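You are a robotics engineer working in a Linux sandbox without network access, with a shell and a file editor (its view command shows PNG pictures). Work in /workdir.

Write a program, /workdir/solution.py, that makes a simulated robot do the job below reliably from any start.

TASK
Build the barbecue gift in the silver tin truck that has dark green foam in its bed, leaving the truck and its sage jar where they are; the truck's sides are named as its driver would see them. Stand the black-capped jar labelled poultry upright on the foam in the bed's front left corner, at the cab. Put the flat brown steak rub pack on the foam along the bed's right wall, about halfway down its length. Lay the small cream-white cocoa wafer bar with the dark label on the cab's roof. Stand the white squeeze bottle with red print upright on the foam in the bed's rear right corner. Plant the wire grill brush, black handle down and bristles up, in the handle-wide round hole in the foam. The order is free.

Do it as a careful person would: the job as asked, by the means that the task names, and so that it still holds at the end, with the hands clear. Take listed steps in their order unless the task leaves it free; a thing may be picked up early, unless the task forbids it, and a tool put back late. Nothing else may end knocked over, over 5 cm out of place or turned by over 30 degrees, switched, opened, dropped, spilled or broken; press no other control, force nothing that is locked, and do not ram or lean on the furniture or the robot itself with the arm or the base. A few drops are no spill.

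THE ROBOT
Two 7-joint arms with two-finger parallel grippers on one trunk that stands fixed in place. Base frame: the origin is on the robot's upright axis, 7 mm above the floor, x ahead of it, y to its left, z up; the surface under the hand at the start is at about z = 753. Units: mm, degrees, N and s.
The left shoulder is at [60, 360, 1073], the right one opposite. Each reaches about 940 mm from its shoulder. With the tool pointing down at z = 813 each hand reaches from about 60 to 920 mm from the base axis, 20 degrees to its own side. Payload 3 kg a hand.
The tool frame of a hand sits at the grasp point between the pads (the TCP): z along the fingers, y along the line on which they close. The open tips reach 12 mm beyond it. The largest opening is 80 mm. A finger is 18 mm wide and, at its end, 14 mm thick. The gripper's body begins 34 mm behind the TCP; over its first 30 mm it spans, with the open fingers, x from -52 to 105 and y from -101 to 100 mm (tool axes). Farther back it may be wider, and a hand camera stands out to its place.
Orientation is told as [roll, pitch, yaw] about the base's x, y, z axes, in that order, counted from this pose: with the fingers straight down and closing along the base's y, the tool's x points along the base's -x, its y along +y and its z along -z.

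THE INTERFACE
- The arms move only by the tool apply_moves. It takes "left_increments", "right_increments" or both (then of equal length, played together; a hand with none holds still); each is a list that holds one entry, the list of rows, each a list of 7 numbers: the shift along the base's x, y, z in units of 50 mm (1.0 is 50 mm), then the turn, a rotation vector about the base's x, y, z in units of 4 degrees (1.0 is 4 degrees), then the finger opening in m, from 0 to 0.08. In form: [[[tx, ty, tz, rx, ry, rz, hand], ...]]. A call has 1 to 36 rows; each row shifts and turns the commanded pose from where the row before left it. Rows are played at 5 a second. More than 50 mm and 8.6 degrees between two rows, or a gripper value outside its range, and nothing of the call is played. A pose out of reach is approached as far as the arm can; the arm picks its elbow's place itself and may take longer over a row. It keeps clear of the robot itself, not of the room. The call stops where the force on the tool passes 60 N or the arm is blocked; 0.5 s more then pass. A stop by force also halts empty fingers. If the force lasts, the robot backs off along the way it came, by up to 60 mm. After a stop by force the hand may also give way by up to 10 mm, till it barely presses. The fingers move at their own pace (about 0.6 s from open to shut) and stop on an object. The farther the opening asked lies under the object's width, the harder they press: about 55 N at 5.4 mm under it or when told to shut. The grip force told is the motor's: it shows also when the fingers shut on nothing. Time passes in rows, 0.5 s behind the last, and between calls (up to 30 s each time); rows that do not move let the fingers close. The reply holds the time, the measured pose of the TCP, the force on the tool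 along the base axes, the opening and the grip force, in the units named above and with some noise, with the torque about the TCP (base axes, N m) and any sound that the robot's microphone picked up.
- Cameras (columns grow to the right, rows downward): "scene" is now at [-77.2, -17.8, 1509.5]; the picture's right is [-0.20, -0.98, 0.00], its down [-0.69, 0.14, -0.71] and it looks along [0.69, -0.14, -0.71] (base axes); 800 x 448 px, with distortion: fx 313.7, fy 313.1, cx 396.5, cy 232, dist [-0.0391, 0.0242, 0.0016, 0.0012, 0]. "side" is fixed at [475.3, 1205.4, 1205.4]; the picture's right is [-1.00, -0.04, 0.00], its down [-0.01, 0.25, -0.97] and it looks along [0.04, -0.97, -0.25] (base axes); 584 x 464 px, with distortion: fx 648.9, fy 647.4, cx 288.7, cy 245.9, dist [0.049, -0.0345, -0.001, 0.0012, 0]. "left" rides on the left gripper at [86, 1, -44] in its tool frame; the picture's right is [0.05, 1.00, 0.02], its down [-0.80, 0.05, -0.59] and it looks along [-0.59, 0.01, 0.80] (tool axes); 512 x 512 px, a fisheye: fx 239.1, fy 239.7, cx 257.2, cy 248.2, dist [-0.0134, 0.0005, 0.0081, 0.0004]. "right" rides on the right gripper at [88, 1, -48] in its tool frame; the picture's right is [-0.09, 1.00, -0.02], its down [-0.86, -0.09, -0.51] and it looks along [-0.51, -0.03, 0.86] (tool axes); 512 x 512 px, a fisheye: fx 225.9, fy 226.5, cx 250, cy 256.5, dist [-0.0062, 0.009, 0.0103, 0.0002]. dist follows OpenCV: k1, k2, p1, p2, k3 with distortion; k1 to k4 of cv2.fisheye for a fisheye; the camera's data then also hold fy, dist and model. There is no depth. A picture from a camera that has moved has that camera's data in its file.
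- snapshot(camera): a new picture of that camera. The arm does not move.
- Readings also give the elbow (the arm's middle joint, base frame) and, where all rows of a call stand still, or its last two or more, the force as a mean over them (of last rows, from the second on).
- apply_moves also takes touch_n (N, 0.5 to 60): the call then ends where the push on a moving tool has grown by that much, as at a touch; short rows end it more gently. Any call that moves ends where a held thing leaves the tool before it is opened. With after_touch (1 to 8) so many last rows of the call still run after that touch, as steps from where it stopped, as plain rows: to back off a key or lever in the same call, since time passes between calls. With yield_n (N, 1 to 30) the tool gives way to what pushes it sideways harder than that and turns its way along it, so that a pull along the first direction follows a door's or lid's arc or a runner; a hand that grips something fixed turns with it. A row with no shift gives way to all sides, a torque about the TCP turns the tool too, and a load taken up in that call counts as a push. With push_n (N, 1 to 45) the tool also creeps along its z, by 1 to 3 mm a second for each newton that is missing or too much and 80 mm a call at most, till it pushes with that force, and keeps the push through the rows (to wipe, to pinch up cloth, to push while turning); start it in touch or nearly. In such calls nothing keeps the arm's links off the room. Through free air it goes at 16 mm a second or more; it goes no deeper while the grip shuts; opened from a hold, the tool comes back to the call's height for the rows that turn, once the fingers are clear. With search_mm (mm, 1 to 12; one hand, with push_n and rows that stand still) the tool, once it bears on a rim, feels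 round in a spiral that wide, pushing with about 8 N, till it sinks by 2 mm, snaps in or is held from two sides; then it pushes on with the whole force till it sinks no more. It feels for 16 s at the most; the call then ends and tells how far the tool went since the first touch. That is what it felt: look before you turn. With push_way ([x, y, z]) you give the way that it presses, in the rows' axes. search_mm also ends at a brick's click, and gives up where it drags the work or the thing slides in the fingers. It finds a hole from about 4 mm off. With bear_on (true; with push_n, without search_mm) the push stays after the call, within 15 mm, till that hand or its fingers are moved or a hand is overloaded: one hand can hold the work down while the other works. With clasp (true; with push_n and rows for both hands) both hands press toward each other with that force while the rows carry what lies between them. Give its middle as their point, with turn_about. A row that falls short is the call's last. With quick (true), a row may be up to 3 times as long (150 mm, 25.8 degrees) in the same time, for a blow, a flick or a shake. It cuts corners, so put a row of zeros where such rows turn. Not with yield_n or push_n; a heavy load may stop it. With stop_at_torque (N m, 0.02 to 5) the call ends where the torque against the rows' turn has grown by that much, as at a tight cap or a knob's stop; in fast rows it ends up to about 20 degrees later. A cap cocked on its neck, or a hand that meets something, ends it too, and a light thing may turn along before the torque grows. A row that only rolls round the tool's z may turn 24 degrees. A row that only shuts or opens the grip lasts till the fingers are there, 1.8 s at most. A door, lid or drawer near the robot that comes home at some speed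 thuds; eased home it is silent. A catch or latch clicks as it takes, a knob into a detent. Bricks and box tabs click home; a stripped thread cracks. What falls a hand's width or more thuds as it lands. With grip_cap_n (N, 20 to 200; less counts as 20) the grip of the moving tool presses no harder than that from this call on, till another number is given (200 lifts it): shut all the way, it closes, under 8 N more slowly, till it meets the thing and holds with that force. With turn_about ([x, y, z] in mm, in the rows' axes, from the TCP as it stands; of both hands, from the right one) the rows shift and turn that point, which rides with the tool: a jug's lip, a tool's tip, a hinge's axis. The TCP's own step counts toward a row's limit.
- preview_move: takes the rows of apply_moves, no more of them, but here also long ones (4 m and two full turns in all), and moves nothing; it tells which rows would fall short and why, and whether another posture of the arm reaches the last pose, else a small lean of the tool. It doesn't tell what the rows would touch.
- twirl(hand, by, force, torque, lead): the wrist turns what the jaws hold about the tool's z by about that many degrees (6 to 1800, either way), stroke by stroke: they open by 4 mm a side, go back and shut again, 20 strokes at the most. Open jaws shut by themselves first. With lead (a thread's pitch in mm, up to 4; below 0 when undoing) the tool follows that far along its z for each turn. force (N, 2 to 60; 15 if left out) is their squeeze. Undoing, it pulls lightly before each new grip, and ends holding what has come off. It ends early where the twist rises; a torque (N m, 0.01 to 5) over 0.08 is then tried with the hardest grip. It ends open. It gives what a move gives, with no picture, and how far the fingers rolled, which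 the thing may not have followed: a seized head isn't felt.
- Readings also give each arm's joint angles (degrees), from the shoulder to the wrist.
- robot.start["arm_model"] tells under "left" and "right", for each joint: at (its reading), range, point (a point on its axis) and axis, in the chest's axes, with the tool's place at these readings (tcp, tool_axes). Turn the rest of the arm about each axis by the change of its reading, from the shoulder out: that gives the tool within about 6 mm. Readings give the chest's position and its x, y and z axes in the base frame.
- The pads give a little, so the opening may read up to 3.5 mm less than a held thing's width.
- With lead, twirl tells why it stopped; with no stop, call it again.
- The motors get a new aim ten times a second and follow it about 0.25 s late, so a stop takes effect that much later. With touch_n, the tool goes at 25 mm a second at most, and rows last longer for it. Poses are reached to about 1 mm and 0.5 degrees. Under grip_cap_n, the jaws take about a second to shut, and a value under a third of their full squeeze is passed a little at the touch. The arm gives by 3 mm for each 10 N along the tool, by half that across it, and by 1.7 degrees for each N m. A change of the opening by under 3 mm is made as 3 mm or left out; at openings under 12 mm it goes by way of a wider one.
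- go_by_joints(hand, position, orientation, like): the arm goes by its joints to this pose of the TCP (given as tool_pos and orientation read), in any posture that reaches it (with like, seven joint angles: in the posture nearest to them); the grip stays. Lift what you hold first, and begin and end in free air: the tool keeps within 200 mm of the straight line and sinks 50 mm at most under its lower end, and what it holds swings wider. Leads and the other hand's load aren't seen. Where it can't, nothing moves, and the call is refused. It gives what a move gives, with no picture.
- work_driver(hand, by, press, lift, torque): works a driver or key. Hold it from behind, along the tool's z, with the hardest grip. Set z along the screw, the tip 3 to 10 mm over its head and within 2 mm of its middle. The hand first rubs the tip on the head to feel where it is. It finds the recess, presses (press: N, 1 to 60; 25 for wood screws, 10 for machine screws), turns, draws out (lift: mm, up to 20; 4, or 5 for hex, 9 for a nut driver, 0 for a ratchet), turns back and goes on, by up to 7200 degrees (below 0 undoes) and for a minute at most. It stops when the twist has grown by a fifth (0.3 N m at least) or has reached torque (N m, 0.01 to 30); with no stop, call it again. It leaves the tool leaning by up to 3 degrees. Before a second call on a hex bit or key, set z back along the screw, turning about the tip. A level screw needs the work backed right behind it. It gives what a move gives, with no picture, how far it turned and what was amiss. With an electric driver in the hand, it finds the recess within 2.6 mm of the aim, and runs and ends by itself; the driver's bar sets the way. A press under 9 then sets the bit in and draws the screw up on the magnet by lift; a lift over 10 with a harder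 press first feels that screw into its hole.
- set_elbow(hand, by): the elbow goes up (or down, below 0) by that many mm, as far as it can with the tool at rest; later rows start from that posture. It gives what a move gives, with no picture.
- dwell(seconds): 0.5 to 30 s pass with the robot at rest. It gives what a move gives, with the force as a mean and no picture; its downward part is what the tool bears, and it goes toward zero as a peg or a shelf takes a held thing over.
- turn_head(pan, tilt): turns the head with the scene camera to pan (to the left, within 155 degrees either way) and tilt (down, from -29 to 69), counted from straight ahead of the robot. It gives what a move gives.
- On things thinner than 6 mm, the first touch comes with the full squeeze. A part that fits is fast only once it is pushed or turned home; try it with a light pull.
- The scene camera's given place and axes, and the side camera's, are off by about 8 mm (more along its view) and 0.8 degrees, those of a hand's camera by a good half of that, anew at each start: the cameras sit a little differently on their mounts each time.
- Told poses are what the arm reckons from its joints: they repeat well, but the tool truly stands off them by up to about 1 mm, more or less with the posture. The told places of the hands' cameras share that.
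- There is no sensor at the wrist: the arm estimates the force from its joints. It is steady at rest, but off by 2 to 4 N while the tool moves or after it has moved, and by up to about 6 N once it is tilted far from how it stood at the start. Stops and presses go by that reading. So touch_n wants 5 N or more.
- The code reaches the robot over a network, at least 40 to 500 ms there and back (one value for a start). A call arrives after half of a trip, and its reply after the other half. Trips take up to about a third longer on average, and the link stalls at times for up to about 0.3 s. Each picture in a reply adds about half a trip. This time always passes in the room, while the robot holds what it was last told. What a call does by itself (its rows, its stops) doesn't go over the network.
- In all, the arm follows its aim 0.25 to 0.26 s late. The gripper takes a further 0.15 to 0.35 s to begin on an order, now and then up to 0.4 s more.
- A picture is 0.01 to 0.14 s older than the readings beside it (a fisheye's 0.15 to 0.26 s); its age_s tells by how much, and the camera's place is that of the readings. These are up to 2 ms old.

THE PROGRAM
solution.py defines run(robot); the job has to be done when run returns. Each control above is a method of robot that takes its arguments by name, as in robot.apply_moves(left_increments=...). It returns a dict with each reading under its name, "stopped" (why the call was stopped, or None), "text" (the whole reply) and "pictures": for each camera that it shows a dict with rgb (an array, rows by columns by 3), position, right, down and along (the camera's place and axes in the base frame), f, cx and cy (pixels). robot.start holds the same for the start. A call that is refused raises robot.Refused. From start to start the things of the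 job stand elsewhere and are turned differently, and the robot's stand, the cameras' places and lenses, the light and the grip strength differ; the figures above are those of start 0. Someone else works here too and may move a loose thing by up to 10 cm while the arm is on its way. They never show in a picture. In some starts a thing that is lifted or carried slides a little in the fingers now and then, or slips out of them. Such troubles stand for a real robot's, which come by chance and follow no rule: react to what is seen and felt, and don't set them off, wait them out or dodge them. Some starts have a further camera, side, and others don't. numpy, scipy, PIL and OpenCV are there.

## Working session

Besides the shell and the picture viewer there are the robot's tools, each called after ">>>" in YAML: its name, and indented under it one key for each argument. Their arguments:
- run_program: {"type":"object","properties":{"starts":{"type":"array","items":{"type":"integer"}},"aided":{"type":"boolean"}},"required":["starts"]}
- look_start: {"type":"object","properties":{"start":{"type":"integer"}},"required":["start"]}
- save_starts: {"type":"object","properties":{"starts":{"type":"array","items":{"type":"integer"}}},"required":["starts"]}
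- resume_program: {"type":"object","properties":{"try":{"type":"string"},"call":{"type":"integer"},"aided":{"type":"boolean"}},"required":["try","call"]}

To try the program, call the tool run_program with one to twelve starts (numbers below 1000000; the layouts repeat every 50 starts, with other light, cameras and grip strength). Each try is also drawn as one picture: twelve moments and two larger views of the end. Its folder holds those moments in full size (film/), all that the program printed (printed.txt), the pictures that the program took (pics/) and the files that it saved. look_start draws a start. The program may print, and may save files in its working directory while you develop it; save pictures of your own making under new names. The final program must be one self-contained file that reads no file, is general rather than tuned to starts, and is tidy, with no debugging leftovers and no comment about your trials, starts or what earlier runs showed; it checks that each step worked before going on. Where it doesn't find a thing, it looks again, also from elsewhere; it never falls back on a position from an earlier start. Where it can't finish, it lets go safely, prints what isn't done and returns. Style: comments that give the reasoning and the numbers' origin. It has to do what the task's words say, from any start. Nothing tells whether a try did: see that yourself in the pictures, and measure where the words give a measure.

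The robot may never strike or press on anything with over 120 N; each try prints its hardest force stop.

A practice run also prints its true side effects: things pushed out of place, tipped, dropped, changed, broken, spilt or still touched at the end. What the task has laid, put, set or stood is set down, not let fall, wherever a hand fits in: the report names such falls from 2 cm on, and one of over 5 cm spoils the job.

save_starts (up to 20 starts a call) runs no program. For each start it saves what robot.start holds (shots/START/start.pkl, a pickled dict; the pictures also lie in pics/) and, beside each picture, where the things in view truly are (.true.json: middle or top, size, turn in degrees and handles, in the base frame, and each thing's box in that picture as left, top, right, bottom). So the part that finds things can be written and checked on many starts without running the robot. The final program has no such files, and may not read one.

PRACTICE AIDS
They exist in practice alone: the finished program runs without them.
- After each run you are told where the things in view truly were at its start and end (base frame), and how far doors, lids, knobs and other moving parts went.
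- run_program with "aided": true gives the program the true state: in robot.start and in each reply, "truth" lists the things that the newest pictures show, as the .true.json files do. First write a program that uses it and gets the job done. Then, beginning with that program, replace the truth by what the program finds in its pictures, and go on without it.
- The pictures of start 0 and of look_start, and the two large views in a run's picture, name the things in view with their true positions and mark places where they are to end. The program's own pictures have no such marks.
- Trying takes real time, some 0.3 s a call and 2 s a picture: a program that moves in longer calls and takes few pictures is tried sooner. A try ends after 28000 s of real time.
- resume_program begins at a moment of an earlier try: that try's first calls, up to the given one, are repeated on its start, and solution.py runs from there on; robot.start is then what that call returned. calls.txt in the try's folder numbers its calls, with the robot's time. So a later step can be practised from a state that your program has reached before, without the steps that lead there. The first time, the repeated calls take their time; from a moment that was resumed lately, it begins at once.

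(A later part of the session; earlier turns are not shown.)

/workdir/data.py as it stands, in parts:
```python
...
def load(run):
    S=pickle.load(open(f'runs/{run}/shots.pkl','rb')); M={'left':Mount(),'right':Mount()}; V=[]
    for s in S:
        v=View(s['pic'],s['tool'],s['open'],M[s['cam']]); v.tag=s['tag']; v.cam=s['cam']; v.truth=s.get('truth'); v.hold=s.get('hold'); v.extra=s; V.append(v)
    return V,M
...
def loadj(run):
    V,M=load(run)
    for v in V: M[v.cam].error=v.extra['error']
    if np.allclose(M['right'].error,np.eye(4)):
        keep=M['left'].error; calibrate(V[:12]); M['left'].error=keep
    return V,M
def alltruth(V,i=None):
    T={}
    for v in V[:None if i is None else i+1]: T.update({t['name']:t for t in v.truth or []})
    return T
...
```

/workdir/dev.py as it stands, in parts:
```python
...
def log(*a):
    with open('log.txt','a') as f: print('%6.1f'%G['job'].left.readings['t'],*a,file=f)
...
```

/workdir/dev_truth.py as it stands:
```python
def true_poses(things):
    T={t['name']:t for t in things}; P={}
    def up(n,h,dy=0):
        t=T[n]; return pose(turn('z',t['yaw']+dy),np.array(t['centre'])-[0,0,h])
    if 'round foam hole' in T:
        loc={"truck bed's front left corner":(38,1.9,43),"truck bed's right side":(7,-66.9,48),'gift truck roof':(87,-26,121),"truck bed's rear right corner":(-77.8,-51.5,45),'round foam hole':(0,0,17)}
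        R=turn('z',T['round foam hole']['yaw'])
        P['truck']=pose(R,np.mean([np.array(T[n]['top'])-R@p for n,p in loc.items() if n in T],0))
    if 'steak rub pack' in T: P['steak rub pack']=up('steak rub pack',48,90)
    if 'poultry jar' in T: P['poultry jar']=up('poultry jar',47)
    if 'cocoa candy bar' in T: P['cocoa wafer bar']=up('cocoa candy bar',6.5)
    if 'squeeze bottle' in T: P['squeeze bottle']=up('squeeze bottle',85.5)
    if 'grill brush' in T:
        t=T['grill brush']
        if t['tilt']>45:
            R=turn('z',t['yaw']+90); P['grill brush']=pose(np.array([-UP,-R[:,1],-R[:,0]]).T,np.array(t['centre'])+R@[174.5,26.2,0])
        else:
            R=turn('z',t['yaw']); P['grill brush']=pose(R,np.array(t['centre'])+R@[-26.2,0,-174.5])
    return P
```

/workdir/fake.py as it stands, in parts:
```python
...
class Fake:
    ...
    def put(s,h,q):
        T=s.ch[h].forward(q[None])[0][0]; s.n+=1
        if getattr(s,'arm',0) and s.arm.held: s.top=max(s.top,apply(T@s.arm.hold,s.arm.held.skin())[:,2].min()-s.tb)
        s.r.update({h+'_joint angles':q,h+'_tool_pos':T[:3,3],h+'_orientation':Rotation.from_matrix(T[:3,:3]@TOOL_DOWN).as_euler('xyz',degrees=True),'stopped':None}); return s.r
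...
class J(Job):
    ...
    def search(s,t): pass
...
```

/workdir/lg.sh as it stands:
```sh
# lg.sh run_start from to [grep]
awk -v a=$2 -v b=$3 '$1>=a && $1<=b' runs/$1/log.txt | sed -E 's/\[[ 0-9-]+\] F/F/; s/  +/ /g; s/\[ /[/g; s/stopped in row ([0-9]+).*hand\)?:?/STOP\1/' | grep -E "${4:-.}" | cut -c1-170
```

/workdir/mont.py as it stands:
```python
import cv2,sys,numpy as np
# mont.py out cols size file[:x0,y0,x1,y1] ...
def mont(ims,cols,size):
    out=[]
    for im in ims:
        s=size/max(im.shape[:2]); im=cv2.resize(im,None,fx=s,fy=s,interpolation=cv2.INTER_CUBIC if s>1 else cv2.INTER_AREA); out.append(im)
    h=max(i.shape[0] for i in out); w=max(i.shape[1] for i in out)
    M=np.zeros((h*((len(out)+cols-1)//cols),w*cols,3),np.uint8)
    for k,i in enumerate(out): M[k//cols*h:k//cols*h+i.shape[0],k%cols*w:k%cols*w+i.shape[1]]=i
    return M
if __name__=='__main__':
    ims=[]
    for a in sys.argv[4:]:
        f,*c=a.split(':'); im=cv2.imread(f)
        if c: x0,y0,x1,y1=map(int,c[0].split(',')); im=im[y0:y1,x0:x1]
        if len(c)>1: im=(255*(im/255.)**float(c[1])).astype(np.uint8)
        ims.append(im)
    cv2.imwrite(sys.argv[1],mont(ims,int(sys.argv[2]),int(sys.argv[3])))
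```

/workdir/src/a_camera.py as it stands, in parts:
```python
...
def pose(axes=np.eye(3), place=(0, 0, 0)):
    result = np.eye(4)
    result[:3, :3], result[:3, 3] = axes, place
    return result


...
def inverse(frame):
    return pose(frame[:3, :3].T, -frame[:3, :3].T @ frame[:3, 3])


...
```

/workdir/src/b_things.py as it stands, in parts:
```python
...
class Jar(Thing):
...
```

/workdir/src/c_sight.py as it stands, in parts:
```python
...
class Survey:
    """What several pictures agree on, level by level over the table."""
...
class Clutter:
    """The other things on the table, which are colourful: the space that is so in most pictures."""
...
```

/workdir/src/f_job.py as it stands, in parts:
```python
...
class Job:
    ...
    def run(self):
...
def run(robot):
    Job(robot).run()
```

```bash
cd /workdir && sh lg.sh 015_start3 1279 1324; echo; grep -n "HOLD" runs/014_start0/log.txt runs/014_start5/log.txt;  grep -A12 "HOLD" runs/014_start5/log.txt | sed -E 's/\[[ 0-9-]+\] F/F/; s/  +/ /g' | cut -c1-170
```

```text
1279.0 look 121 look_past_load grill brush
1279.0 FIT truck 1 0.85 [0.2 0.4]
1279.0 HOLD grill brush e 0.87 foot [-3.3 -1. -0. ] rot [-0.1 0.7 -0. ] tilt 0.9 true 1
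1282.6 . l swing [659. 232.9 979.9] F [2.7 -4.9 -1.3] o 25.2 25.1 inhand [27.2 -26.7 -2.2] tilt 1
1284.3 . l swing [695.1 196.7 1002.1] F [2.7 -4.2 -1.9] o 25.2 24.2 inhand [27. -26.8 -2.4] tilt 1
1285.3 . l swing [731.1 159.3 1024.7] F [2.3 -3.1 -0.3] o 25.2 25.2 inhand [27.2 -27.2 -2.4] tilt 0
1286.3 . l swing [767.4 121.7 1047.3] F [1.3 -4. -0.3] o 25.2 24.1 inhand [26.6 -26.8 -2. ] tilt 0
1287.4 look 122 look_past_load grill brush
1291.6 . l feel [768.1 122.1 971. ] F [1.5 -4.4 1.5] o 25.2 24.7 inhand [28. -26.7 -1.9] tilt 0
1292.4 . l slide [766.6 122. 970.3] F [2.1 -3.8 0.6] o 25.2 25.2 inhand [27.5 -26.6 -2. ] tilt 0
1293.1 . l slide [767.9 121.3 970.4] F [1.2 -3.6 0.4] o 25.2 25.2 inhand [27.5 -27.4 -1.9] tilt 0
1293.9 . l slide [767.2 121.2 970.6] F [1.6 -3.6 -0.4] o 25.2 24.8 inhand [27.4 -26.6 -1.8] tilt 0
1294.7 . l slide [767.4 122.4 970.4] F [1.8 -3.8 -0.7] o 25.2 24.8 inhand [27.5 -26.9 -2.5] tilt 0
1302.5 . l feel [767.7 121.6 922.3] F [1. -3. 11.3] o 25.2 24.5 inhand [27.6 -26.6 -2.4] tilt 0
1303.5 . l feel [768.7 121.3 922.3] F [2. -4.3 15.4] o 25.2 25.3 inhand [27.5 -26.8 -2.6] tilt 0
1306.4 TRUE MOVE steak rub pack [-2. 2. 0.] tilt 0
1306.4 . l slide [766.2 122. 1038.7] F [3.3 -3.4 -0.7] o 25.2 24.8 inhand [27.3 -26.7 -1.9] tilt 0
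1308.3 . l swing [676. 102.1 1003. ] F [1.8 -3.2 -1.8] o 25.2 24.9 inhand [27.4 -26.6 -1.1] tilt 31
1309.9 . l swing [585.5 80.7 937.2] F [0.4 -1.8 0.4] o 25.2 24.9 inhand [27.7 -26. -1.3] tilt 58
1311.3 . l swing [495. 59. 867.4] F [-0.1 0.2 -2.1] o 25.2 24.9 inhand [27.5 -26.6 -1.6] tilt 79
1312.9 . l swing [404.7 37.4 819.8] F [0.6 0.3 -1. ] o 25.2 24.8 inhand [27.6 -26.3 -1. ] tilt 91
1314.7 . l feel [403.4 36.8 789.6] F [-0.2 0. -1.7] o 25.2 24.6 inhand [28. -25.5 -1.3] tilt 91
1315.5 . l slide [404.8 36.8 790.8] F [-0.4 -0.1 -2.2] o 25.2 24.3 inhand [27.2 -25.8 -1.8] tilt 91
1316.3 . l slide [403.8 37. 790.3] F [-0.6 -0.4 -2.1] o 25.2 25.0 inhand [27.3 -26. -1.4] tilt 91
1317.1 . l slide [404. 36.9 790.3] F [-1. -0.7 -2.1] o 25.2 25.0 inhand [27.9 -26.7 -1.6] tilt 91
1320.4 . l feel [404.7 35.9 774.2] F [0.6 0.2 -0.6] o 25.2 25.0 STOP14 [27.4 -25.8 -1.5] tilt 91
1322.0 . l fingers [404.3 35.8 774.3] F [0.5 0.1 -0.8] o 40.3 0.0 
1323.8 . l slide [393.6 33.8 833.1] F [0. 0.8 -2.4] o 40.3 0.0 
1323.8 SETBACK it didn't come to stand

runs/014_start0/log.txt:239: 383.3  HOLD grill brush e 1.00 foot [-2.5 -0.6 -0. ] rot [-0.2  0.2 -0. ] tilt 0.2 true 1
runs/014_start5/log.txt:291: 504.6  HOLD grill brush e 0.95 foot [-2.8 -1.4  0. ] rot [-0.3  0.2 -0. ] tilt 0.5 true 1
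 504.6 HOLD grill brush e 0.95 foot [-2.8 -1.4 0. ] rot [-0.3 0.2 -0. ] tilt 0.5 true 1
 508.0 . l swing [ 793.5 72.2 1045.7] F [ 1.5 0.4 -0.7] o 25.1 29.8 inhand [ 25.7 -26.5 -5.2] tilt 0
 509.2 look 46 look_past_load grill brush
 513.6 . l feel [793.6 71.5 968.7] F [ 1.5 0.3 -0.7] o 25.1 30.6 inhand [ 26.5 -26.8 -6.1] tilt 0
 514.6 . l slide [792.4 72.8 969.3] F [ 1.8 0.3 -0.6] o 25.1 29.7 inhand [ 25.8 -27. -5.8] tilt 1
 515.5 . l slide [793.7 72.6 969.1] F [ 1.8 0.4 -0.5] o 25.1 29.9 inhand [ 26.1 -26.7 -6. ] tilt 0
 516.5 . l slide [793.5 71.7 969.2] F [ 1.8 0.6 -0.4] o 25.1 30.1 inhand [ 26.1 -26.8 -5.8] tilt 0
 517.4 . l slide [793.5 72.8 968.9] F [ 1.6 0.5 -0.7] o 25.1 29.9 inhand [ 26.4 -26.7 -5.8] tilt 0
 525.3 . l feel [793.4 72.3 922.1] F [2.2 0.6 0.3] o 25.1 29.4 stopped in row 35 (left hand): inhand [ 26.1 -27.1 -6.1] tilt 1
 527.0 TRUE MOVE grill brush [2. 3. 0.] tilt 1
 527.0 . l fingers [793.4 72.4 922.1] F [2.3 0.6 0. ] o 40.2 0.0 
 529.2 . l slide [759. 117.7 939.4] F [ 2.7 -0.4 -0.9] o 40.2 0.2 
 530.9 . l swing [758. 124.3 977.5] F [1.4 0. 0.7] o 40.2 0.0 
```

```bash
cd /workdir && sh lg.sh 015_start3 715 1101 'sight|SETB|follow|look|TRUE|feel|fingers|transfer.*tilt' | cut -c1-150 | head -90; cat show.py data.py
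```

```text
 720.7 TRUE MOVE poultry jar [64. 63. -91.] tilt 90
 722.7 SETBACK the poultry jar slipped out of the fingers
 726.2 . l fingers [535.7 222.8 905.3] F [-0.1 -2.4 1. ] o 79.8 0.0 
 729.2 . l feel [560.6 246.4 953.7] F [0.4 -2.5 0.8] o 79.8 0.1 
 732.0 look 59 search_near poultry jar
 737.2 look 60 search_near poultry jar
 745.1 look 61 search_near poultry jar
 745.1 sightings poultry jar 3 [(0.29, [612.0, 345.0, 780.0]), (0.29, [583.0, 281.0, 780.0])]
 759.4 look 62 look_round poultry jar
 768.7 look 63 look_round poultry jar
 772.2 look 64 look_round poultry jar
 780.5 look 65 look_round poultry jar
 783.8 look 66 look_round poultry jar
 789.1 look 67 look_round poultry jar
 794.4 look 68 look_round poultry jar
 794.4 sightings poultry jar 7 [(0.44, [591.0, 275.0, 780.0]), (0.23, [560.0, -76.0, 780.0])]
 808.9 look 69 search_near poultry jar
 813.8 look 70 search_near poultry jar
 821.4 look 71 search_near poultry jar
 821.4 sightings poultry jar 3 [(0.3, [448.0, 63.0, 780.0]), (0.29, [613.0, 341.0, 780.0]), (0.25, [608.0, 306.0, 808.0]), (0.25, [578.0, 279.0, 780.0
 821.4 SETBACK the poultry jar is nowhere to be seen
 836.3 look 72 read_label poultry jar
 836.3 follow poultry jar None err [75.8 -554.6 25.3] yaw 42.0
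 843.9 look 73 read_label poultry jar
 843.9 follow poultry jar None err [96.9 -630.1 25.3] yaw 42.0
 853.0 look 74 look_round poultry jar
 862.3 look 75 look_round poultry jar
 865.8 look 76 look_round poultry jar
 874.8 look 77 look_round poultry jar
 878.1 look 78 look_round poultry jar
 883.4 look 79 look_round poultry jar
 887.3 look 80 look_round poultry jar
 887.3 sightings poultry jar 7 [(0.45, [591.0, 275.0, 780.0]), (0.22, [556.0, -74.0, 780.0])]
 901.2 look 81 search_near poultry jar
 906.1 look 82 search_near poultry jar
 913.8 look 83 search_near poultry jar
 913.8 sightings poultry jar 3 [(0.26, [451.0, 62.0, 780.0]), (0.24, [578.0, 280.0, 780.0]), (0.21, [608.0, 305.0, 808.0])]
 913.8 SETBACK the poultry jar is nowhere to be seen
 927.2 look 84 read_label poultry jar
 927.2 follow poultry jar None err [75.7 -554.7 25.3] yaw 42.0
 935.8 look 85 read_label poultry jar
 935.8 follow poultry jar None err [94. -633.4 25.3] yaw 42.0
 945.2 look 86 look_round poultry jar
 954.5 look 87 look_round poultry jar
 958.0 look 88 look_round poultry jar
 966.1 look 89 look_round poultry jar
 969.4 look 90 look_round poultry jar
 974.7 look 91 look_round poultry jar
 978.5 look 92 look_round poultry jar
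 978.5 sightings poultry jar 7 [(0.45, [591.0, 275.0, 780.0]), (0.21, [555.0, -74.0, 780.0])]
 992.1 look 93 search_near poultry jar
 997.0 look 94 search_near poultry jar
1004.7 look 95 search_near poultry jar
1004.7 sightings poultry jar 3 [(0.42, [588.0, 272.0, 780.0]), (0.31, [614.0, 342.0, 780.0]), (0.3, [453.0, 63.0, 780.0]), (0.24, [609.0, 311.0, 808.0
1010.8 look 96 read_label poultry jar
1010.8 follow poultry jar None err [1.7 0.6 -3.2] yaw 88.2
1023.4 look 97 read_label poultry jar
1023.4 follow poultry jar None err [75.8 -554.7 25.3] yaw 42.0
1031.0 look 98 read_label poultry jar
1031.0 follow poultry jar None err [93.9 -634.3 25.3] yaw 42.0
1034.3 transfer left poultry jar 3.1 0.4 0.0 tilt 70 az -233 2.4s
1034.3 transfer left poultry jar 0.7 0.0 0.0 tilt 20 az -180 1.4s
1039.3 . l fingers [500. 479.9 1038.6] F [1. 1.3 -1.3] o 79.8 0.0 
1043.8 look 99 pick_up poultry jar
1043.8 follow poultry jar None err [2. -0.2 -3.2] yaw 88.1
1046.7 look 100 pick_up poultry jar
1046.7 follow poultry jar None err [1. -0.7 -3.2] yaw 88.5
1051.5 . l feel [615.9 298.4 786.1] F [-0.6 -0.4 0.7] o 79.8 0.2 STOP12 
1052.7 . l fingers [616.1 298.5 786.4] F [0.1 -0.1 0.5] o 79.8 0.0 
1054.4 SETBACK the fingers missed it
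1061.6 look 101 search_near poultry jar
1066.6 look 102 search_near poultry jar
1074.2 look 103 search_near poultry jar
1074.2 sightings poultry jar 3 [(0.43, [588.0, 272.0, 780.0]), (0.28, [451.0, 62.0, 780.0]), (0.25, [606.0, 306.0, 808.0])]
1081.8 transfer left poultry jar 3.1 0.3 0.0 tilt 70 az -233 1.0s
1081.8 transfer left poultry jar 0.7 0.0 0.0 tilt 20 az -180 0.8s
1085.4 . l fingers [500. 480.3 1038.2] F [1.7 0.2 -0.4] o 79.8 0.1 
1090.0 look 104 pick_up poultry jar
1090.0 follow poultry jar None err [2. -0.1 -3.2] yaw 88.0
1092.9 look 105 pick_up poultry jar
1092.9 follow poultry jar None err [1.2 -1.1 -3.2] yaw 88.5
1097.7 . l feel [616.4 298.9 786.3] F [-0.2 0.4 1.1] o 79.8 0.2 STOP12 
1098.8 . l fingers [616.5 298.9 786.3] F [0.1 0. 1. ] o 79.8 0.0 
1100.4 SETBACK the fingers missed it
import sys,pickle,cv2,numpy as np,glob
from mont import mont
# show.py run[_startN] cols size pattern...
a=sys.argv[1].split('_'); R=glob.glob(f'runs/{int(a[0]):03d}_'+('start'+a[1] if len(a)>1 else '*'))[0]; S=pickle.load(open(R+'/shots.pkl','rb'))
ims=[]
for i,s in enumerate(S):
    if any(p==str(i) or (not p.isdigit() and p in s['tag']) for p in sys.argv[4:]):
        im=(255*(s['pic']['rgb'][:,:,::-1]/255.)**0.7).astype(np.uint8).copy(); cv2.putText(im,f"{i} {s['tag']}",(5,505),0,0.7,(0,255,0),2); ims.append(im)
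cv2.imwrite('v/a.png',mont(ims,int(sys.argv[2]),int(sys.argv[3])))
import sys,pickle,glob,time; sys.path.insert(0,'src')
from f_job import *
from mont import mont
exec(open('dev_truth.py').read())
np.set_printoptions(linewidth=200,suppress=True)
def load(run):
    S=pickle.load(open(f'runs/{run}/shots.pkl','rb')); M={'left':Mount(),'right':Mount()}; V=[]
    for s in S:
        v=View(s['pic'],s['tool'],s['open'],M[s['cam']]); v.tag=s['tag']; v.cam=s['cam']; v.truth=s.get('truth'); v.hold=s.get('hold'); v.extra=s; V.append(v)
    return V,M
def ortho(v,F,xr,yr,s=3,gam=1,grid=20):
    xs=np.arange(xr[0],xr[1],1/s); ys=np.arange(yr[1],yr[0],-1/s); X,Y=np.meshgrid(xs,ys)
    uv=v.project(apply(F,np.stack([X,Y,0*X],-1))).astype(np.float32)
    im=cv2.remap(v.rgb,uv[...,0],uv[...,1],cv2.INTER_CUBIC)[:,:,::-1]; im=(255*(im/255.)**gam).astype(np.uint8).copy()
    if grid:
        for x in range(int(np.ceil(xr[0]/grid))*grid,xr[1],grid):
            cv2.putText(im,str(x),(int((x-xr[0])*s)-8,12),0,0.35,(0,200,0),1)
            for y in range(int(np.ceil(yr[0]/grid))*grid,yr[1],grid):
                cv2.circle(im,(int((x-xr[0])*s),int((yr[1]-y)*s)),1,(0,200,0),-1)
                cv2.putText(im,str(y),(0,int((yr[1]-y)*s)+4),0,0.35,(0,200,0),1)
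    return im
RUNS=['005_start1','006_start2','006_start3','006_start4','006_start5']
def loadc(run):
    V,M=load(run); C=pickle.load(open('v/cal.pkl','rb'))
    for h in M: M[h].error=C[run,h]
    return V,M
def overlay(v,thing,where,s=4,size=None,gam=0.6,dots=True,col=(0,255,0),im=None):
    d=thing.edges(apply(inverse(where),v.eye)); px=v.project(apply(where,d[:,0]))
    c=(px.min(0)+px.max(0))/2; half=size or (np.ptp(px,axis=0).max()/2+12)
    W=640 if s is None or s<20 else s; k=W/(2*half)
    A=np.array([[k,0,W/2-k*c[0]],[0,k,W/2-k*c[1]]])
    im=cv2.warpAffine((255*(v.rgb[:,:,::-1]/255.)**gam).astype(np.uint8),A,(W,W),flags=cv2.INTER_CUBIC)
    if dots:
        for p in px@A[:,:2].T+A[:,2]: cv2.circle(im,(int(p[0]*8),int(p[1]*8)),7,col,-1,cv2.LINE_AA,3)
    return im
def loadj(run):
    V,M=load(run)
    for v in V: M[v.cam].error=v.extra['error']
    if np.allclose(M['right'].error,np.eye(4)):
        keep=M['left'].error; calibrate(V[:12]); M['left'].error=keep
    return V,M
def alltruth(V,i=None):
    T={}
    for v in V[:None if i is None else i+1]: T.update({t['name']:t for t in v.truth or []})
    return T
def runs(n): return sorted([r[5:] for r in glob.glob('runs/%03d_*'%n)],key=lambda r:int(r.split('start')[1]))
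```

```bash
cd /workdir && python3 show.py 15_3 3 512 59 60 61 66 99 100; cat dev_truth.py; python3 - <<'E'
import pickle
S=pickle.load(open('/workdir/runs/015_start3/shots.pkl','rb'))
for t in S[99]['truth']:
    if t['name'] in('poultry jar','squeeze bottle'): print(t)
E
```

```text
def true_poses(things):
    T={t['name']:t for t in things}; P={}
    def up(n,h,dy=0):
        t=T[n]; return pose(turn('z',t['yaw']+dy),np.array(t['centre'])-[0,0,h])
    if 'round foam hole' in T:
        loc={"truck bed's front left corner":(38,1.9,43),"truck bed's right side":(7,-66.9,48),'gift truck roof':(87,-26,121),"truck bed's rear right corner":(-77.8,-51.5,45),'round foam hole':(0,0,17)}
        R=turn('z',T['round foam hole']['yaw'])
        P['truck']=pose(R,np.mean([np.array(T[n]['top'])-R@p for n,p in loc.items() if n in T],0))
    if 'steak rub pack' in T: P['steak rub pack']=up('steak rub pack',48,90)
    if 'poultry jar' in T: P['poultry jar']=up('poultry jar',47)
    if 'cocoa candy bar' in T: P['cocoa wafer bar']=up('cocoa candy bar',6.5)
    if 'squeeze bottle' in T: P['squeeze bottle']=up('squeeze bottle',85.5)
    if 'grill brush' in T:
        t=T['grill brush']
        if t['tilt']>45:
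            R=turn('z',t['yaw']+90); P['grill brush']=pose(np.array([-UP,-R[:,1],-R[:,0]]).T,np.array(t['centre'])+R@[174.5,26.2,0])
        else:
            R=turn('z',t['yaw']); P['grill brush']=pose(R,np.array(t['centre'])+R@[-26.2,0,-174.5])
    return P
{'name': 'poultry jar', 'centre': [585.0, 271.0, 780.0], 'size': [42.0, 42.0, 94.0], 'yaw': -42.0, 'tilt': 90, 'foot_top_z': [750.0, 810.0]}
{'name': 'squeeze bottle', 'centre': [511.0, -106.0, 784.0], 'size': [53.0, 53.0, 171.0], 'yaw': 64.0, 'tilt': 90, 'foot_top_z': [751.0, 816.0]}
```

View /workdir/v/a.png

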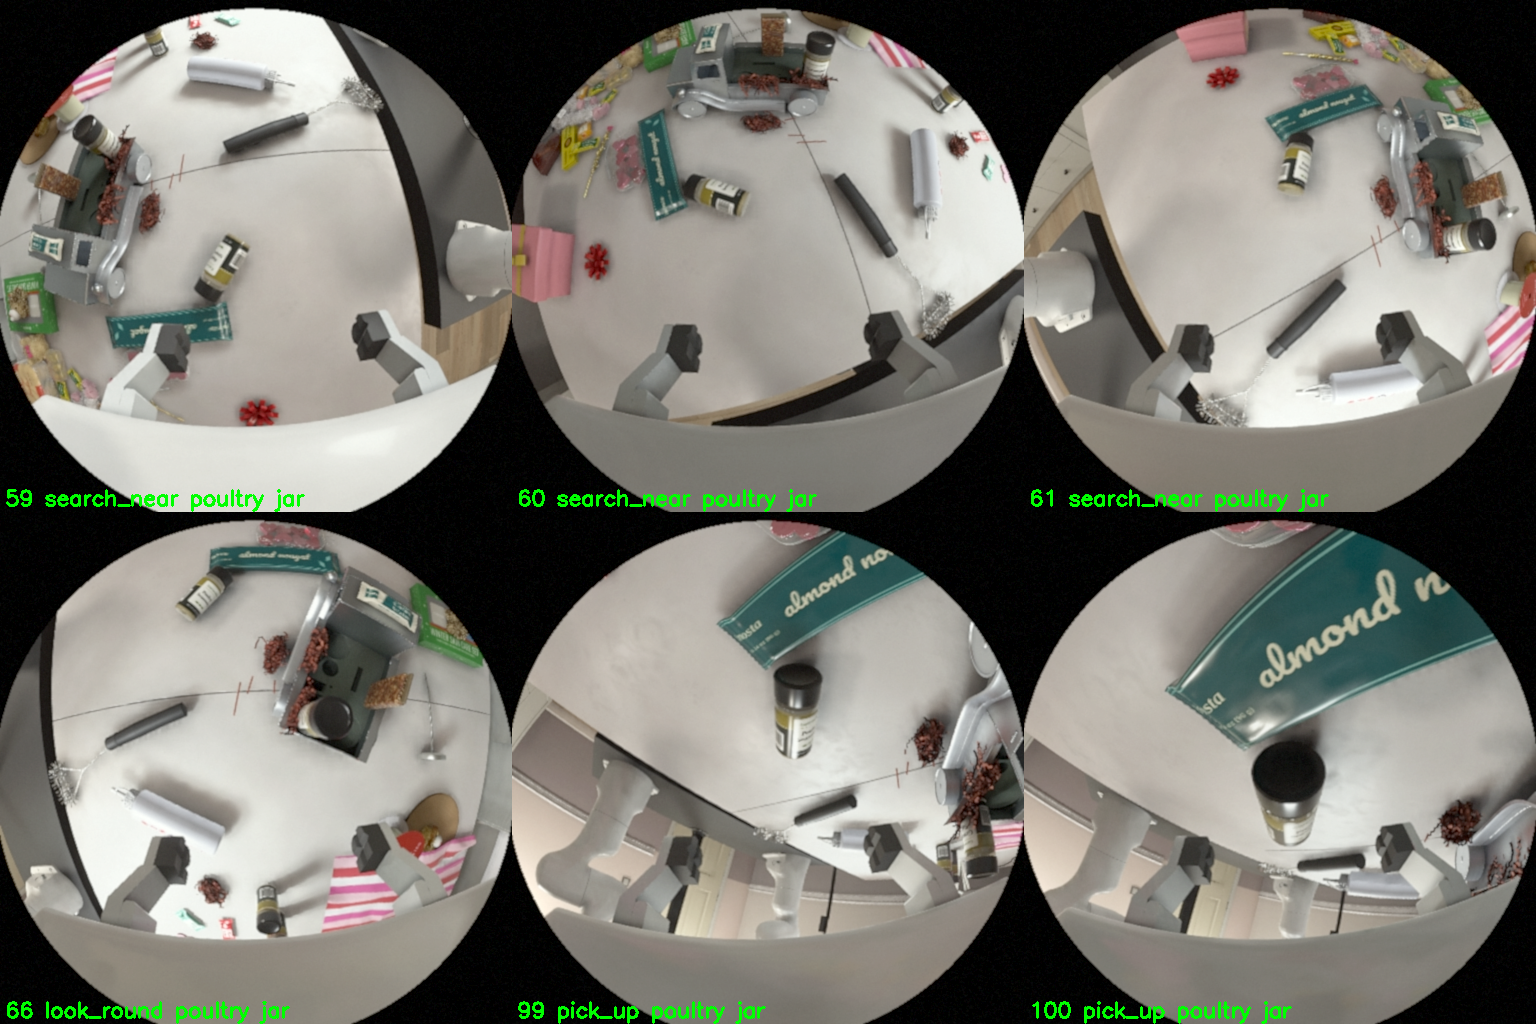

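```bash
cd /workdir && cat fake.py; sh lg.sh 015_start3 1193 1220 'sight|transfer' | uniq -c | head -20
```

```text
# offline kinematic stand-in: true poses, no pictures. usage: fake.py first last
from data import *
import json,f_job
class Fake:
    class Refused(Exception): pass
    def __init__(s,k):
        s.start=pickle.load(open(f'shots/{k}/start.pkl','rb')); s.r=dict(s.start); s.ch={h:Chain(s.start,h) for h in('left','right')}; s.n=0; s.w=0
    def put(s,h,q):
        T=s.ch[h].forward(q[None])[0][0]; s.n+=1
        if getattr(s,'arm',0) and s.arm.held: s.top=max(s.top,apply(T@s.arm.hold,s.arm.held.skin())[:,2].min()-s.tb)
        s.r.update({h+'_joint angles':q,h+'_tool_pos':T[:3,3],h+'_orientation':Rotation.from_matrix(T[:3,:3]@TOOL_DOWN).as_euler('xyz',degrees=True),'stopped':None}); return s.r
    def go_by_joints(s,hand,position,orientation,like): return s.put(hand,np.array(like))
    def dwell(s,seconds): return s.r
    def snapshot(s,camera): return s.start
    def apply_moves(s,**k):
        h='left' if 'left_increments' in k else 'right'; q=np.array(s.r[h+'_joint angles'],float); T=s.ch[h].forward(q[None])[0][0]
        for row in k[h+'_increments'][0]:
            T=pose(Rotation.from_rotvec(np.array(row[3:6])*4,degrees=True).as_matrix()@T[:3,:3],T[:3,3]+np.array(row[:3])*50)
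        s.r[h+'_opening']=row[6]*1000 or s.w; s.r[h+'_grasp_force']=20*(row[6]==0)
        return s.put(h,s.ch[h].solve(T,q[None],margin=0)[0][0])
def truth(k):
    T={}
    for f in glob.glob(f'shots/{k}/**/*.true.json',recursive=True):
        j=json.load(open(f)); T.update({t['name']:t for t in (j if isinstance(j,list) else j['things'])})
    return T
class NoC:
    def __init__(s,z): s.ground=lattice(np.arange(330,720,8),np.arange(-300,400,8),[z]); s.elbow_room=np.full(len(s.ground),99)
    def distance(s,p): return p[...,2]-600
    def room_at(s,p): return p[...,0]-200
f_job.fit_in_hand=lambda t,h,v:(1,h)
class J(Job):
    def survey(s):
        s.look_round(); T=s.T; P=true_poses(list(T.values())); s.truck.pose=P['truck']; s.out=[len(s.look_into_truck(3))]
        for t in s.planner.things: t.pose=P[t.name]
        s.planner.things+=[Jar(pose(place=np.array(T[n]['centre'])-[0,0,47])) for n in('garlic jar','paprika jar') if n in T]
        s.planner.table=P['truck'][2,3]; s.planner.clutter=NoC(s.planner.table); s.tweak()
    def tweak(s): pass
    def follow(s,t,*a,**k): s.robot.w=t.width; return True
    def inspect(s,*a,**k):
        s.out.append('v%d'%len(s.look_into_truck(2))); s.truck.touched=False
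        for t in s.gifts: t.confirmed=True
    def look_past_load(s,arm,*a,**k): pass
    def bring_to_truck(s,*a): r=Job.bring_to_truck(s,*a); s.out.append('h%d'%s.robot.top if r else 'NOLOOKOUT'); return r
    def pick_up(s,arm,*a): Job.pick_up(s,arm,*a); s.robot.top=0; s.robot.arm=arm; s.robot.tb=s.planner.table
    def lower(s,arm,tool,*a,**k): arm.slide(tool); return True
    def search(s,t): pass
    def plan(s,t):
        r=Job.plan(s,t); s.out.append('%s:%s%s %.1f/%.1f'%(r.thing.name.split()[-1],r.arm.side[0],'' if s.planner.in_truck(r.give.where) else '*',r.take.cost,r.give.cost)); return r
if __name__=='__main__':
    for k in range(int(sys.argv[1]),int(sys.argv[2])+1):
        t0=time.time(); j=J(Fake(k)); j.T=truth(k)
        try: j.run()
        except (Setback,RuntimeError) as e: print('FAIL',e)
        print(k,*j.out,j.robot.n,'%.0fs'%(time.time()-t0),flush=True)
      1 1212.9 sightings poultry jar 3 [(0.43, [588.0, 272.0, 780.0]), (0.29, [613.0, 343.0, 780.0]), (0.27, [450.0, 62.0, 780.0]), (0.26, [606.0, 305.0, 808.0])]
      1 1212.9 transfer left squeeze bottle inf None 0.4s
      1 1219.5 transfer left squeeze bottle inf None 0.4s
      1 1219.5 transfer right squeeze bottle inf None 0.4s
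      1 1219.5 transfer left squeeze bottle inf None 0.4s
      1 1219.5 transfer right squeeze bottle inf None 0.4s
      1 1219.5 transfer left squeeze bottle inf None 0.4s
      1 1219.5 transfer right squeeze bottle inf None 0.4s
      1 1219.5 transfer left squeeze bottle inf None 0.4s
      1 1219.5 transfer right squeeze bottle inf None 0.4s
      1 1219.5 transfer left squeeze bottle inf None 0.4s
      1 1219.5 transfer right squeeze bottle inf None 0.4s
      1 1219.5 transfer left squeeze bottle inf None 0.4s
      1 1219.5 transfer right squeeze bottle inf None 0.4s
      1 1219.5 transfer left squeeze bottle inf None 0.4s
      1 1219.5 transfer right squeeze bottle inf None 0.4s
      1 1219.5 transfer left squeeze bottle inf None 0.4s
      1 1219.5 transfer right squeeze bottle inf None 0.4s
      1 1219.5 transfer left squeeze bottle inf None 0.4s
      1 1219.5 transfer right squeeze bottle inf None 0.4s
```

```bash
cd /workdir && for r in 6 7 9; do echo "== $r"; grep -E "SETBACK|DROP|TRUE MOVE" runs/015_start$r/log.txt | sed -E 's/  +/ /g' | cut -c1-90 | uniq -f1 -c | head -40; done
```

```text
== 6
      1  181.3 SETBACK no clear way for the arm
      1  185.9 SETBACK the cocoa wafer bar isn't where it was
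      1  222.6 TRUE MOVE cocoa candy bar [2. 2. 0.] tilt 0
      1  224.7 SETBACK the cocoa wafer bar slipped out of the fingers
      1  299.3 SETBACK no clear way for the arm
      1  334.6 SETBACK the cocoa wafer bar slipped out of the fingers
      1  462.7 TRUE MOVE steak rub pack [ 57. 8. -105.] tilt 90
      1  462.7 DROP
      2  464.7 SETBACK the steak rub pack slipped out of the fingers
      1  686.0 TRUE MOVE cocoa candy bar [-1. -3. 0.] tilt 0
      1  687.9 TRUE MOVE steak rub pack [-50. 23. -56.] tilt 90
      1  692.6 TRUE MOVE tin gift truck [-1. -3. 0.] tilt 0
      1  763.1 TRUE MOVE poultry jar [ -1. 97. -96.] tilt 90
      1  763.1 DROP
      1  765.4 SETBACK the poultry jar slipped out of the fingers
      5  845.5 SETBACK the poultry jar is nowhere to be seen
      1 1270.8 SETBACK the poultry jar isn't where it was
      1 1412.0 TRUE MOVE squeeze bottle [ 33. -72. -126.] tilt 91
      1 1412.0 DROP
      1 1413.9 SETBACK the squeeze bottle slipped out of the fingers
      1 1472.0 SETBACK the squeeze bottle isn't where it was
      1 1619.3 TRUE MOVE squeeze bottle [ 2. -1. 0.] tilt 2
      1 1660.9 SETBACK the grill brush slipped out of the fingers
      6 1693.6 SETBACK no grip reaches it
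== 7
      1  173.9 TRUE MOVE tin gift truck [1. 2. 0.] tilt 0
      1  217.9 TRUE MOVE steak rub pack [-2. 1. 0.] tilt 0
      1  224.6 TRUE MOVE steak rub pack [ 83. -4. -107.] tilt 90
      1  224.6 DROP
      2  229.8 SETBACK the steak rub pack slipped out of the fingers
      1  374.6 SETBACK the steak rub pack isn't where it was
      1  454.4 SETBACK the steak rub pack slipped out of the fingers
      1  664.8 TRUE MOVE poultry jar [ 24. 58. -90.] tilt 90
      1  664.8 DROP
      1  666.9 SETBACK the poultry jar slipped out of the fingers
      1  826.8 TRUE MOVE squeeze bottle [ 1. -38. -127.] tilt 91
      1  826.8 DROP
      1  830.9 SETBACK the squeeze bottle slipped out of the fingers
      1  918.1 SETBACK the fingers missed it
      5 1125.0 SETBACK no grip reaches it
      2 1231.2 SETBACK it didn't come to stand
      1 1433.2 TRUE MOVE cocoa candy bar [1. 2. 0.] tilt 0
      1 1434.1 TRUE MOVE steak rub pack [-1. -2. 0.] tilt 0
      1 1434.1 TRUE MOVE cocoa candy bar [-1. -2. 0.] tilt 0
      1 1435.0 TRUE MOVE poultry jar [0. 2. 0.] tilt 0
      1 1435.0 TRUE MOVE steak rub pack [1. 3. 0.] tilt 0
      1 1435.0 TRUE MOVE cocoa candy bar [1. 2. 0.] tilt 0
      1 1438.1 TRUE MOVE poultry jar [1. 3. 0.] tilt 0
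      1 1438.1 TRUE MOVE steak rub pack [1. 2. 0.] tilt 0
      1 1438.1 TRUE MOVE cocoa candy bar [0. 3. 0.] tilt 0
      1 1500.7 TRUE MOVE tin gift truck [1. 5. 0.] tilt 0
      3 1518.2 SETBACK it didn't come to stand
      1 1733.2 SETBACK the grill brush slipped out of the fingers
      1 1837.7 SETBACK it didn't come to stand
== 9
      1  212.2 SETBACK the steak rub pack slipped out of the fingers
      1  278.3 TRUE MOVE steak rub pack [ 83. -1. -106.] tilt 90
      1  278.3 DROP
      1  282.5 SETBACK the steak rub pack slipped out of the fingers
      1  377.6 TRUE MOVE squeeze bottle [ 102. -3. -126.] tilt 90
      1  377.6 DROP
      1  381.3 SETBACK the squeeze bottle slipped out of the fingers
      1  475.7 TRUE MOVE steak rub pack [-4. -6. 0.] tilt 2
      1  572.8 TRUE MOVE poultry jar [-27. 76. -92.] tilt 90
      1  572.8 DROP
      1  574.9 SETBACK the poultry jar slipped out of the fingers
      6  652.4 SETBACK the poultry jar is nowhere to be seen
      1 1051.4 TRUE MOVE squeeze bottle [ 5. -8. -2.] tilt 0
     13 1053.5 SETBACK no clear way for the arm
```

```bash
cd /workdir && sh lg.sh 015_start6 655 700; echo; sh lg.sh 015_start6 176 186; echo; sh lg.sh 015_start6 292 300;  echo; sh lg.sh 015_start9 1030 1056 | head -30
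```

```text
 656.8 . l slide [510.9 78.6 879.6] F [-1.7 -0.3 -1. ] o 40.1 21.4 inhand [-11.8 -0.8 26.4] tilt 0
 658.1 . l swing [510.1 78.9 930. ] F [-2.4 0.4 -0.9] o 40.1 21.2 inhand [-12.3 0.2 26.5] tilt 0
 660.1 . l swing [557.8 101.1 929.5] F [-2.5 -0.5 0.2] o 40.1 20.9 inhand [-12.7 -0.6 27. ] tilt 22
 662.1 . l swing [604.8 122.5 921.4] F [-1.4 0.9 -1. ] o 40.1 20.6 inhand [-12.6 -0.4 27.1] tilt 31
 664.2 . l swing [653. 143.9 929.5] F [-0.5 1.5 -0.1] o 40.1 20.8 inhand [-13.2 0.5 26.9] tilt 23
 666.1 . l swing [699.8 165.9 929.2] F [0.1 0.6 -3.1] o 40.1 21.0 inhand [-12.4 0.4 26.7] tilt 0
 667.2 . l swing [700.2 166.3 885.2] F [0.4 0.9 0.4] o 40.1 21.0 inhand [-12.6 1. 26.6] tilt 0
 668.9 . l swing [699.7 165.5 970.7] F [-1.8 2.1 -2.2] o 40.1 20.9 inhand [-12.2 0.1 26.2] tilt 0
 670.1 . l swing [746.2 140.3 970.8] F [-1. 2.4 -2.4] o 40.1 20.5 inhand [-12.1 0.3 26.5] tilt 1
 671.5 . l swing [792.6 115.9 971. ] F [-0.7 2.2 0.7] o 40.1 21.1 inhand [-12.6 0.3 26.3] tilt 2
 673.0 . l swing [839. 90.1 970.9] F [0.3 1.9 0.5] o 40.1 21.1 inhand [-12.7 0.3 26.2] tilt 1
 674.8 . l swing [885.5 65.6 975.4] F [-1.4 1.8 -0.8] o 40.1 21.3 inhand [-12.3 0.2 27. ] tilt 0
 676.0 look 50 look_past_load steak rub pack
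 676.0 FIT truck 1 0.98 [0.6 0. ]
 680.5 . l feel [885.6 65.4 899.2] F [0.3 1.1 0.6] o 40.1 20.8 inhand [-12.4 -0.2 26.7] tilt 0
 681.4 . l slide [885.6 65.5 899.2] F [0.3 1.1 0.5] o 40.1 21.3 inhand [-12.4 -0.1 26.7] tilt 0
 682.4 . l slide [885.3 66.5 898.3] F [0.6 0.2 -0.4] o 40.1 21.3 inhand [-13. 0.2 26.5] tilt 0
 683.3 . l slide [885.3 66.6 899.5] F [-0.1 1.5 -1. ] o 40.1 21.0 inhand [-12.8 0.3 26.8] tilt 0
 684.3 . l slide [885.9 65.2 898. ] F [0.5 2.2 -1.3] o 40.1 20.6 inhand [-12.6 0.1 26.4] tilt 0
 686.0 TRUE MOVE cocoa candy bar [-1. -3. 0.] tilt 0
 686.0 . l feel [885.6 64.8 897.6] F [0.7 2. -1.3] o 40.1 21.0 STOP5 [-12.5 0.3 27.1] tilt 0
 687.9 TRUE MOVE steak rub pack [-50. 23. -56.] tilt 90
 687.9 . l fingers [885.6 64.8 897.6] F [0.7 2.1 -1.1] o 54.1 0.2 
 690.0 . l slide [857. 79.3 948.1] F [0.2 0.4 0.5] o 54.1 0.0 
 692.6 TRUE MOVE tin gift truck [-1. -3. 0.] tilt 0
 692.6 . l swing [843.1 108.2 950.7] F [1.6 1.7 -0.2] o 54.1 0.0 
 695.2 . l swing [828.6 137.3 953.2] F [0.3 -0.6 -1.4] o 54.1 0.1 
 697.7 . l swing [814.7 165.9 955.7] F [-1.7 1.6 0. ] o 54.1 0.1 

 177.5 . l feel [449.6 133. 779.1] F [-2.1 0.1 3.3] o 27.2 21.3 STOP10 [-6. -0.4 13.9] tilt 0
 179.3 . l fingers [449.6 133.1 779.1] F [-2.2 0.1 3.2] o 38.1 0.0 
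 181.3 . l slide [464.6 113.3 833.6] F [-4.6 0.9 1. ] o 38.1 0.1 
 181.3 SETBACK no clear way for the arm
 181.3 DELIVER cocoa wafer bar
 181.3 transfer left cocoa wafer bar 5.6 0.1 2.7 tilt 25 az -90 0.3s
 183.4 . l fingers [464.6 113.3 833.6] F [-4.7 0.8 1.3] o 64.3 0.0 
 184.7 . l swing [465. 114.4 928.4] F [-1.7 2.2 0. ] o 64.3 0.0 
 185.9 look 15 pick_up cocoa wafer bar
 185.9 SETBACK the cocoa wafer bar isn't where it was
 185.9 DELIVER cocoa wafer bar

 292.1 . l slide [454.6 125.2 790.3] F [-1.3 0.6 -0.6] o 27.5 20.8 inhand [-3.4 -0. 9.8] tilt 0
 295.8 . l feel [454.4 125.2 774.5] F [-3.2 0.7 1.3] o 27.5 20.7 STOP13 [-4.4 -0.4 9.6] tilt 0
 297.3 . l fingers [454.7 126.1 774.7] F [-2.5 0.7 1.5] o 37.4 0.1 
 299.3 . l slide [469. 105. 829.6] F [-2.1 -0.1 0.7] o 37.4 0.0 
 299.3 SETBACK no clear way for the arm
 299.3 DELIVER cocoa wafer bar
 299.3 transfer left cocoa wafer bar 5.6 0.0 2.7 tilt 25 az -90 0.3s

1032.1 . r feel [710.2 -236.9 796.4] F [0.1 -0.6 1.2] o 80.1 0.0 
1034.5 . r fingers [709.9 -236.9 796. ] F [0.1 -1. 1.3] o 48.3 28.4 
1036.2 . r slide [709.8 -236.6 841.2] F [-0.7 -0.3 -1.2] o 48.3 26.9 inhand [-49.6 0.8 12.8] tilt 90
1037.3 . r swing [710.1 -236.6 866.6] F [1.5 1. -0.6] o 48.3 27.4 inhand [-49.7 0.8 13.4] tilt 90
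1038.7 . r swing [602.8 -188. 899. ] F [0.3 -0.3 0.1] o 48.0 27.1 inhand [-50.2 -0.2 17. ] tilt 73
1040.0 . r swing [559.8 -94.4 939.7] F [0.2 -1.8 -0.3] o 48.0 26.4 inhand [-51.9 -0.5 19.5] tilt 51
1041.3 . r swing [517.9 0.9 972.1] F [-0.6 -0.8 0. ] o 48.0 26.0 inhand [-51.4 0. 19.7] tilt 26
1042.6 . r swing [474.9 95.8 976.7] F [-0.5 -2.4 -1.1] o 48.0 26.5 inhand [-51.6 -0. 20.2] tilt 6
1043.5 . r swing [474.9 95.9 952.9] F [-2.6 -0.9 1.9] o 48.0 26.5 inhand [-51.9 0.9 19.9] tilt 6
1045.4 . r feel [474.7 95.4 923.5] F [-2.2 -0.5 -0.7] o 48.0 26.9 inhand [-51.6 0.4 19.2] tilt 6
1046.3 . r slide [475.3 95.8 924.6] F [-1.9 -1.6 -0.6] o 48.0 26.4 inhand [-51.6 0.2 19.9] tilt 6
1049.7 . r feel [475.7 96.3 909.9] F [-1.8 -1.6 0.1] o 48.0 26.2 STOP14 [-52. 0.2 19.2] tilt 6
1051.4 TRUE MOVE squeeze bottle [5. -8. -2.] tilt 0
1051.4 . r fingers [475.7 96.3 909.8] F [-1.8 -1.3 0. ] o 66.9 0.0 
1053.5 . r slide [448.4 147.5 922.7] F [-0.9 -1.2 0. ] o 66.9 0.0 
1053.5 DELIVER squeeze bottle
1053.5 NOWAY right [480. -740. 1048.] 11 [263.]
1053.5 SETBACK no clear way for the arm
1053.5 DELIVER squeeze bottle
1053.5 NOWAY right [480. -740. 1048.] 11 [263.]
1053.5 SETBACK no clear way for the arm
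1053.5 DELIVER squeeze bottle
1053.5 NOWAY right [480. -740. 1048.] 11 [263.]
1053.5 SETBACK no clear way for the arm
1053.5 DELIVER squeeze bottle
1053.5 NOWAY right [480. -740. 1048.] 11 [263.]
1053.5 SETBACK no clear way for the arm
1053.5 DELIVER squeeze bottle
1053.5 NOWAY right [480. -740. 1048.] 11 [263.]
1053.5 SETBACK no clear way for the arm
```

```bash
cd /workdir && cat > replay.py <<'E'
# rebuild a job's state at a time of a run
from fake import *
import re
def state(run,t):
    V,M=loadj(run); k=int(run.split('start')[1])%50; rob=Fake(k); j=Job(rob); shot=None
    for l in open(f'runs/{run}/log.txt'):
        m=re.match(r' *([\d.]+) ',l)
        if not m: continue
        if float(m.group(1))>t: break
        m=re.search(r'\. ([lr]) \w+ \[.*?\] \[(.*?)\] F.* o ([\d.]+)',l)
        if m:
            h={'l':'left','r':'right'}[m.group(1)]; rob.put(h,np.array(m.group(2).split(),float)); rob.r[h+'_opening']=float(m.group(3))
        m=re.search(r'look (\d+) ',l)
        if m: shot=int(m.group(1))
    j.left.readings.update(rob.r); ps=V[shot].extra['poses']
    for th,(n,p,pl) in zip(j.planner.things,ps): th.pose,th.placed=p,pl
    j.planner.things+=[Jar(p) for n,p,pl in ps[6:]]; j.planner.table=j.truck.pose[2,3]
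    first=[globals()[n](p) for n,p,pl in V[12].extra['poses'] if p is not None]
    j.planner.clutter=Clutter(Survey(V[:12],j.planner.table),first); j.V=V; j.views=V[:12]; j.shot=shot
    return j
E
cat > t27.py <<'E'
from replay import *
j=state('015_start6',677); V=j.V; T=alltruth(V,50); P=true_poses(list(T.values()))
print(T['steak rub pack']); print((inverse(P['truck'])@P['steak rub pack']).round(2)); print((inverse(P['truck'])@j.truck.pose).round(2))
E
python3 t27.py; python3 show.py 15_6 3 512 47 48 49 50 51 52
```

```text
{'name': 'steak rub pack', 'centre': [889.0, 64.0, 947.0], 'size': [40.0, 13.0, 96.0], 'yaw': -114.0, 'tilt': 0, 'foot_top_z': [899.0, 995.0]}
[[  0.     1.     0.   -12.4 ]
 [ -1.     0.     0.   -75.63]
 [  0.     0.     1.   142.  ]
 [  0.     0.     0.     1.  ]]
[[ 1.    0.    0.    0.1 ]
 [-0.    1.    0.    0.32]
 [ 0.    0.    1.    0.81]
 [ 0.    0.    0.    1.  ]]
```

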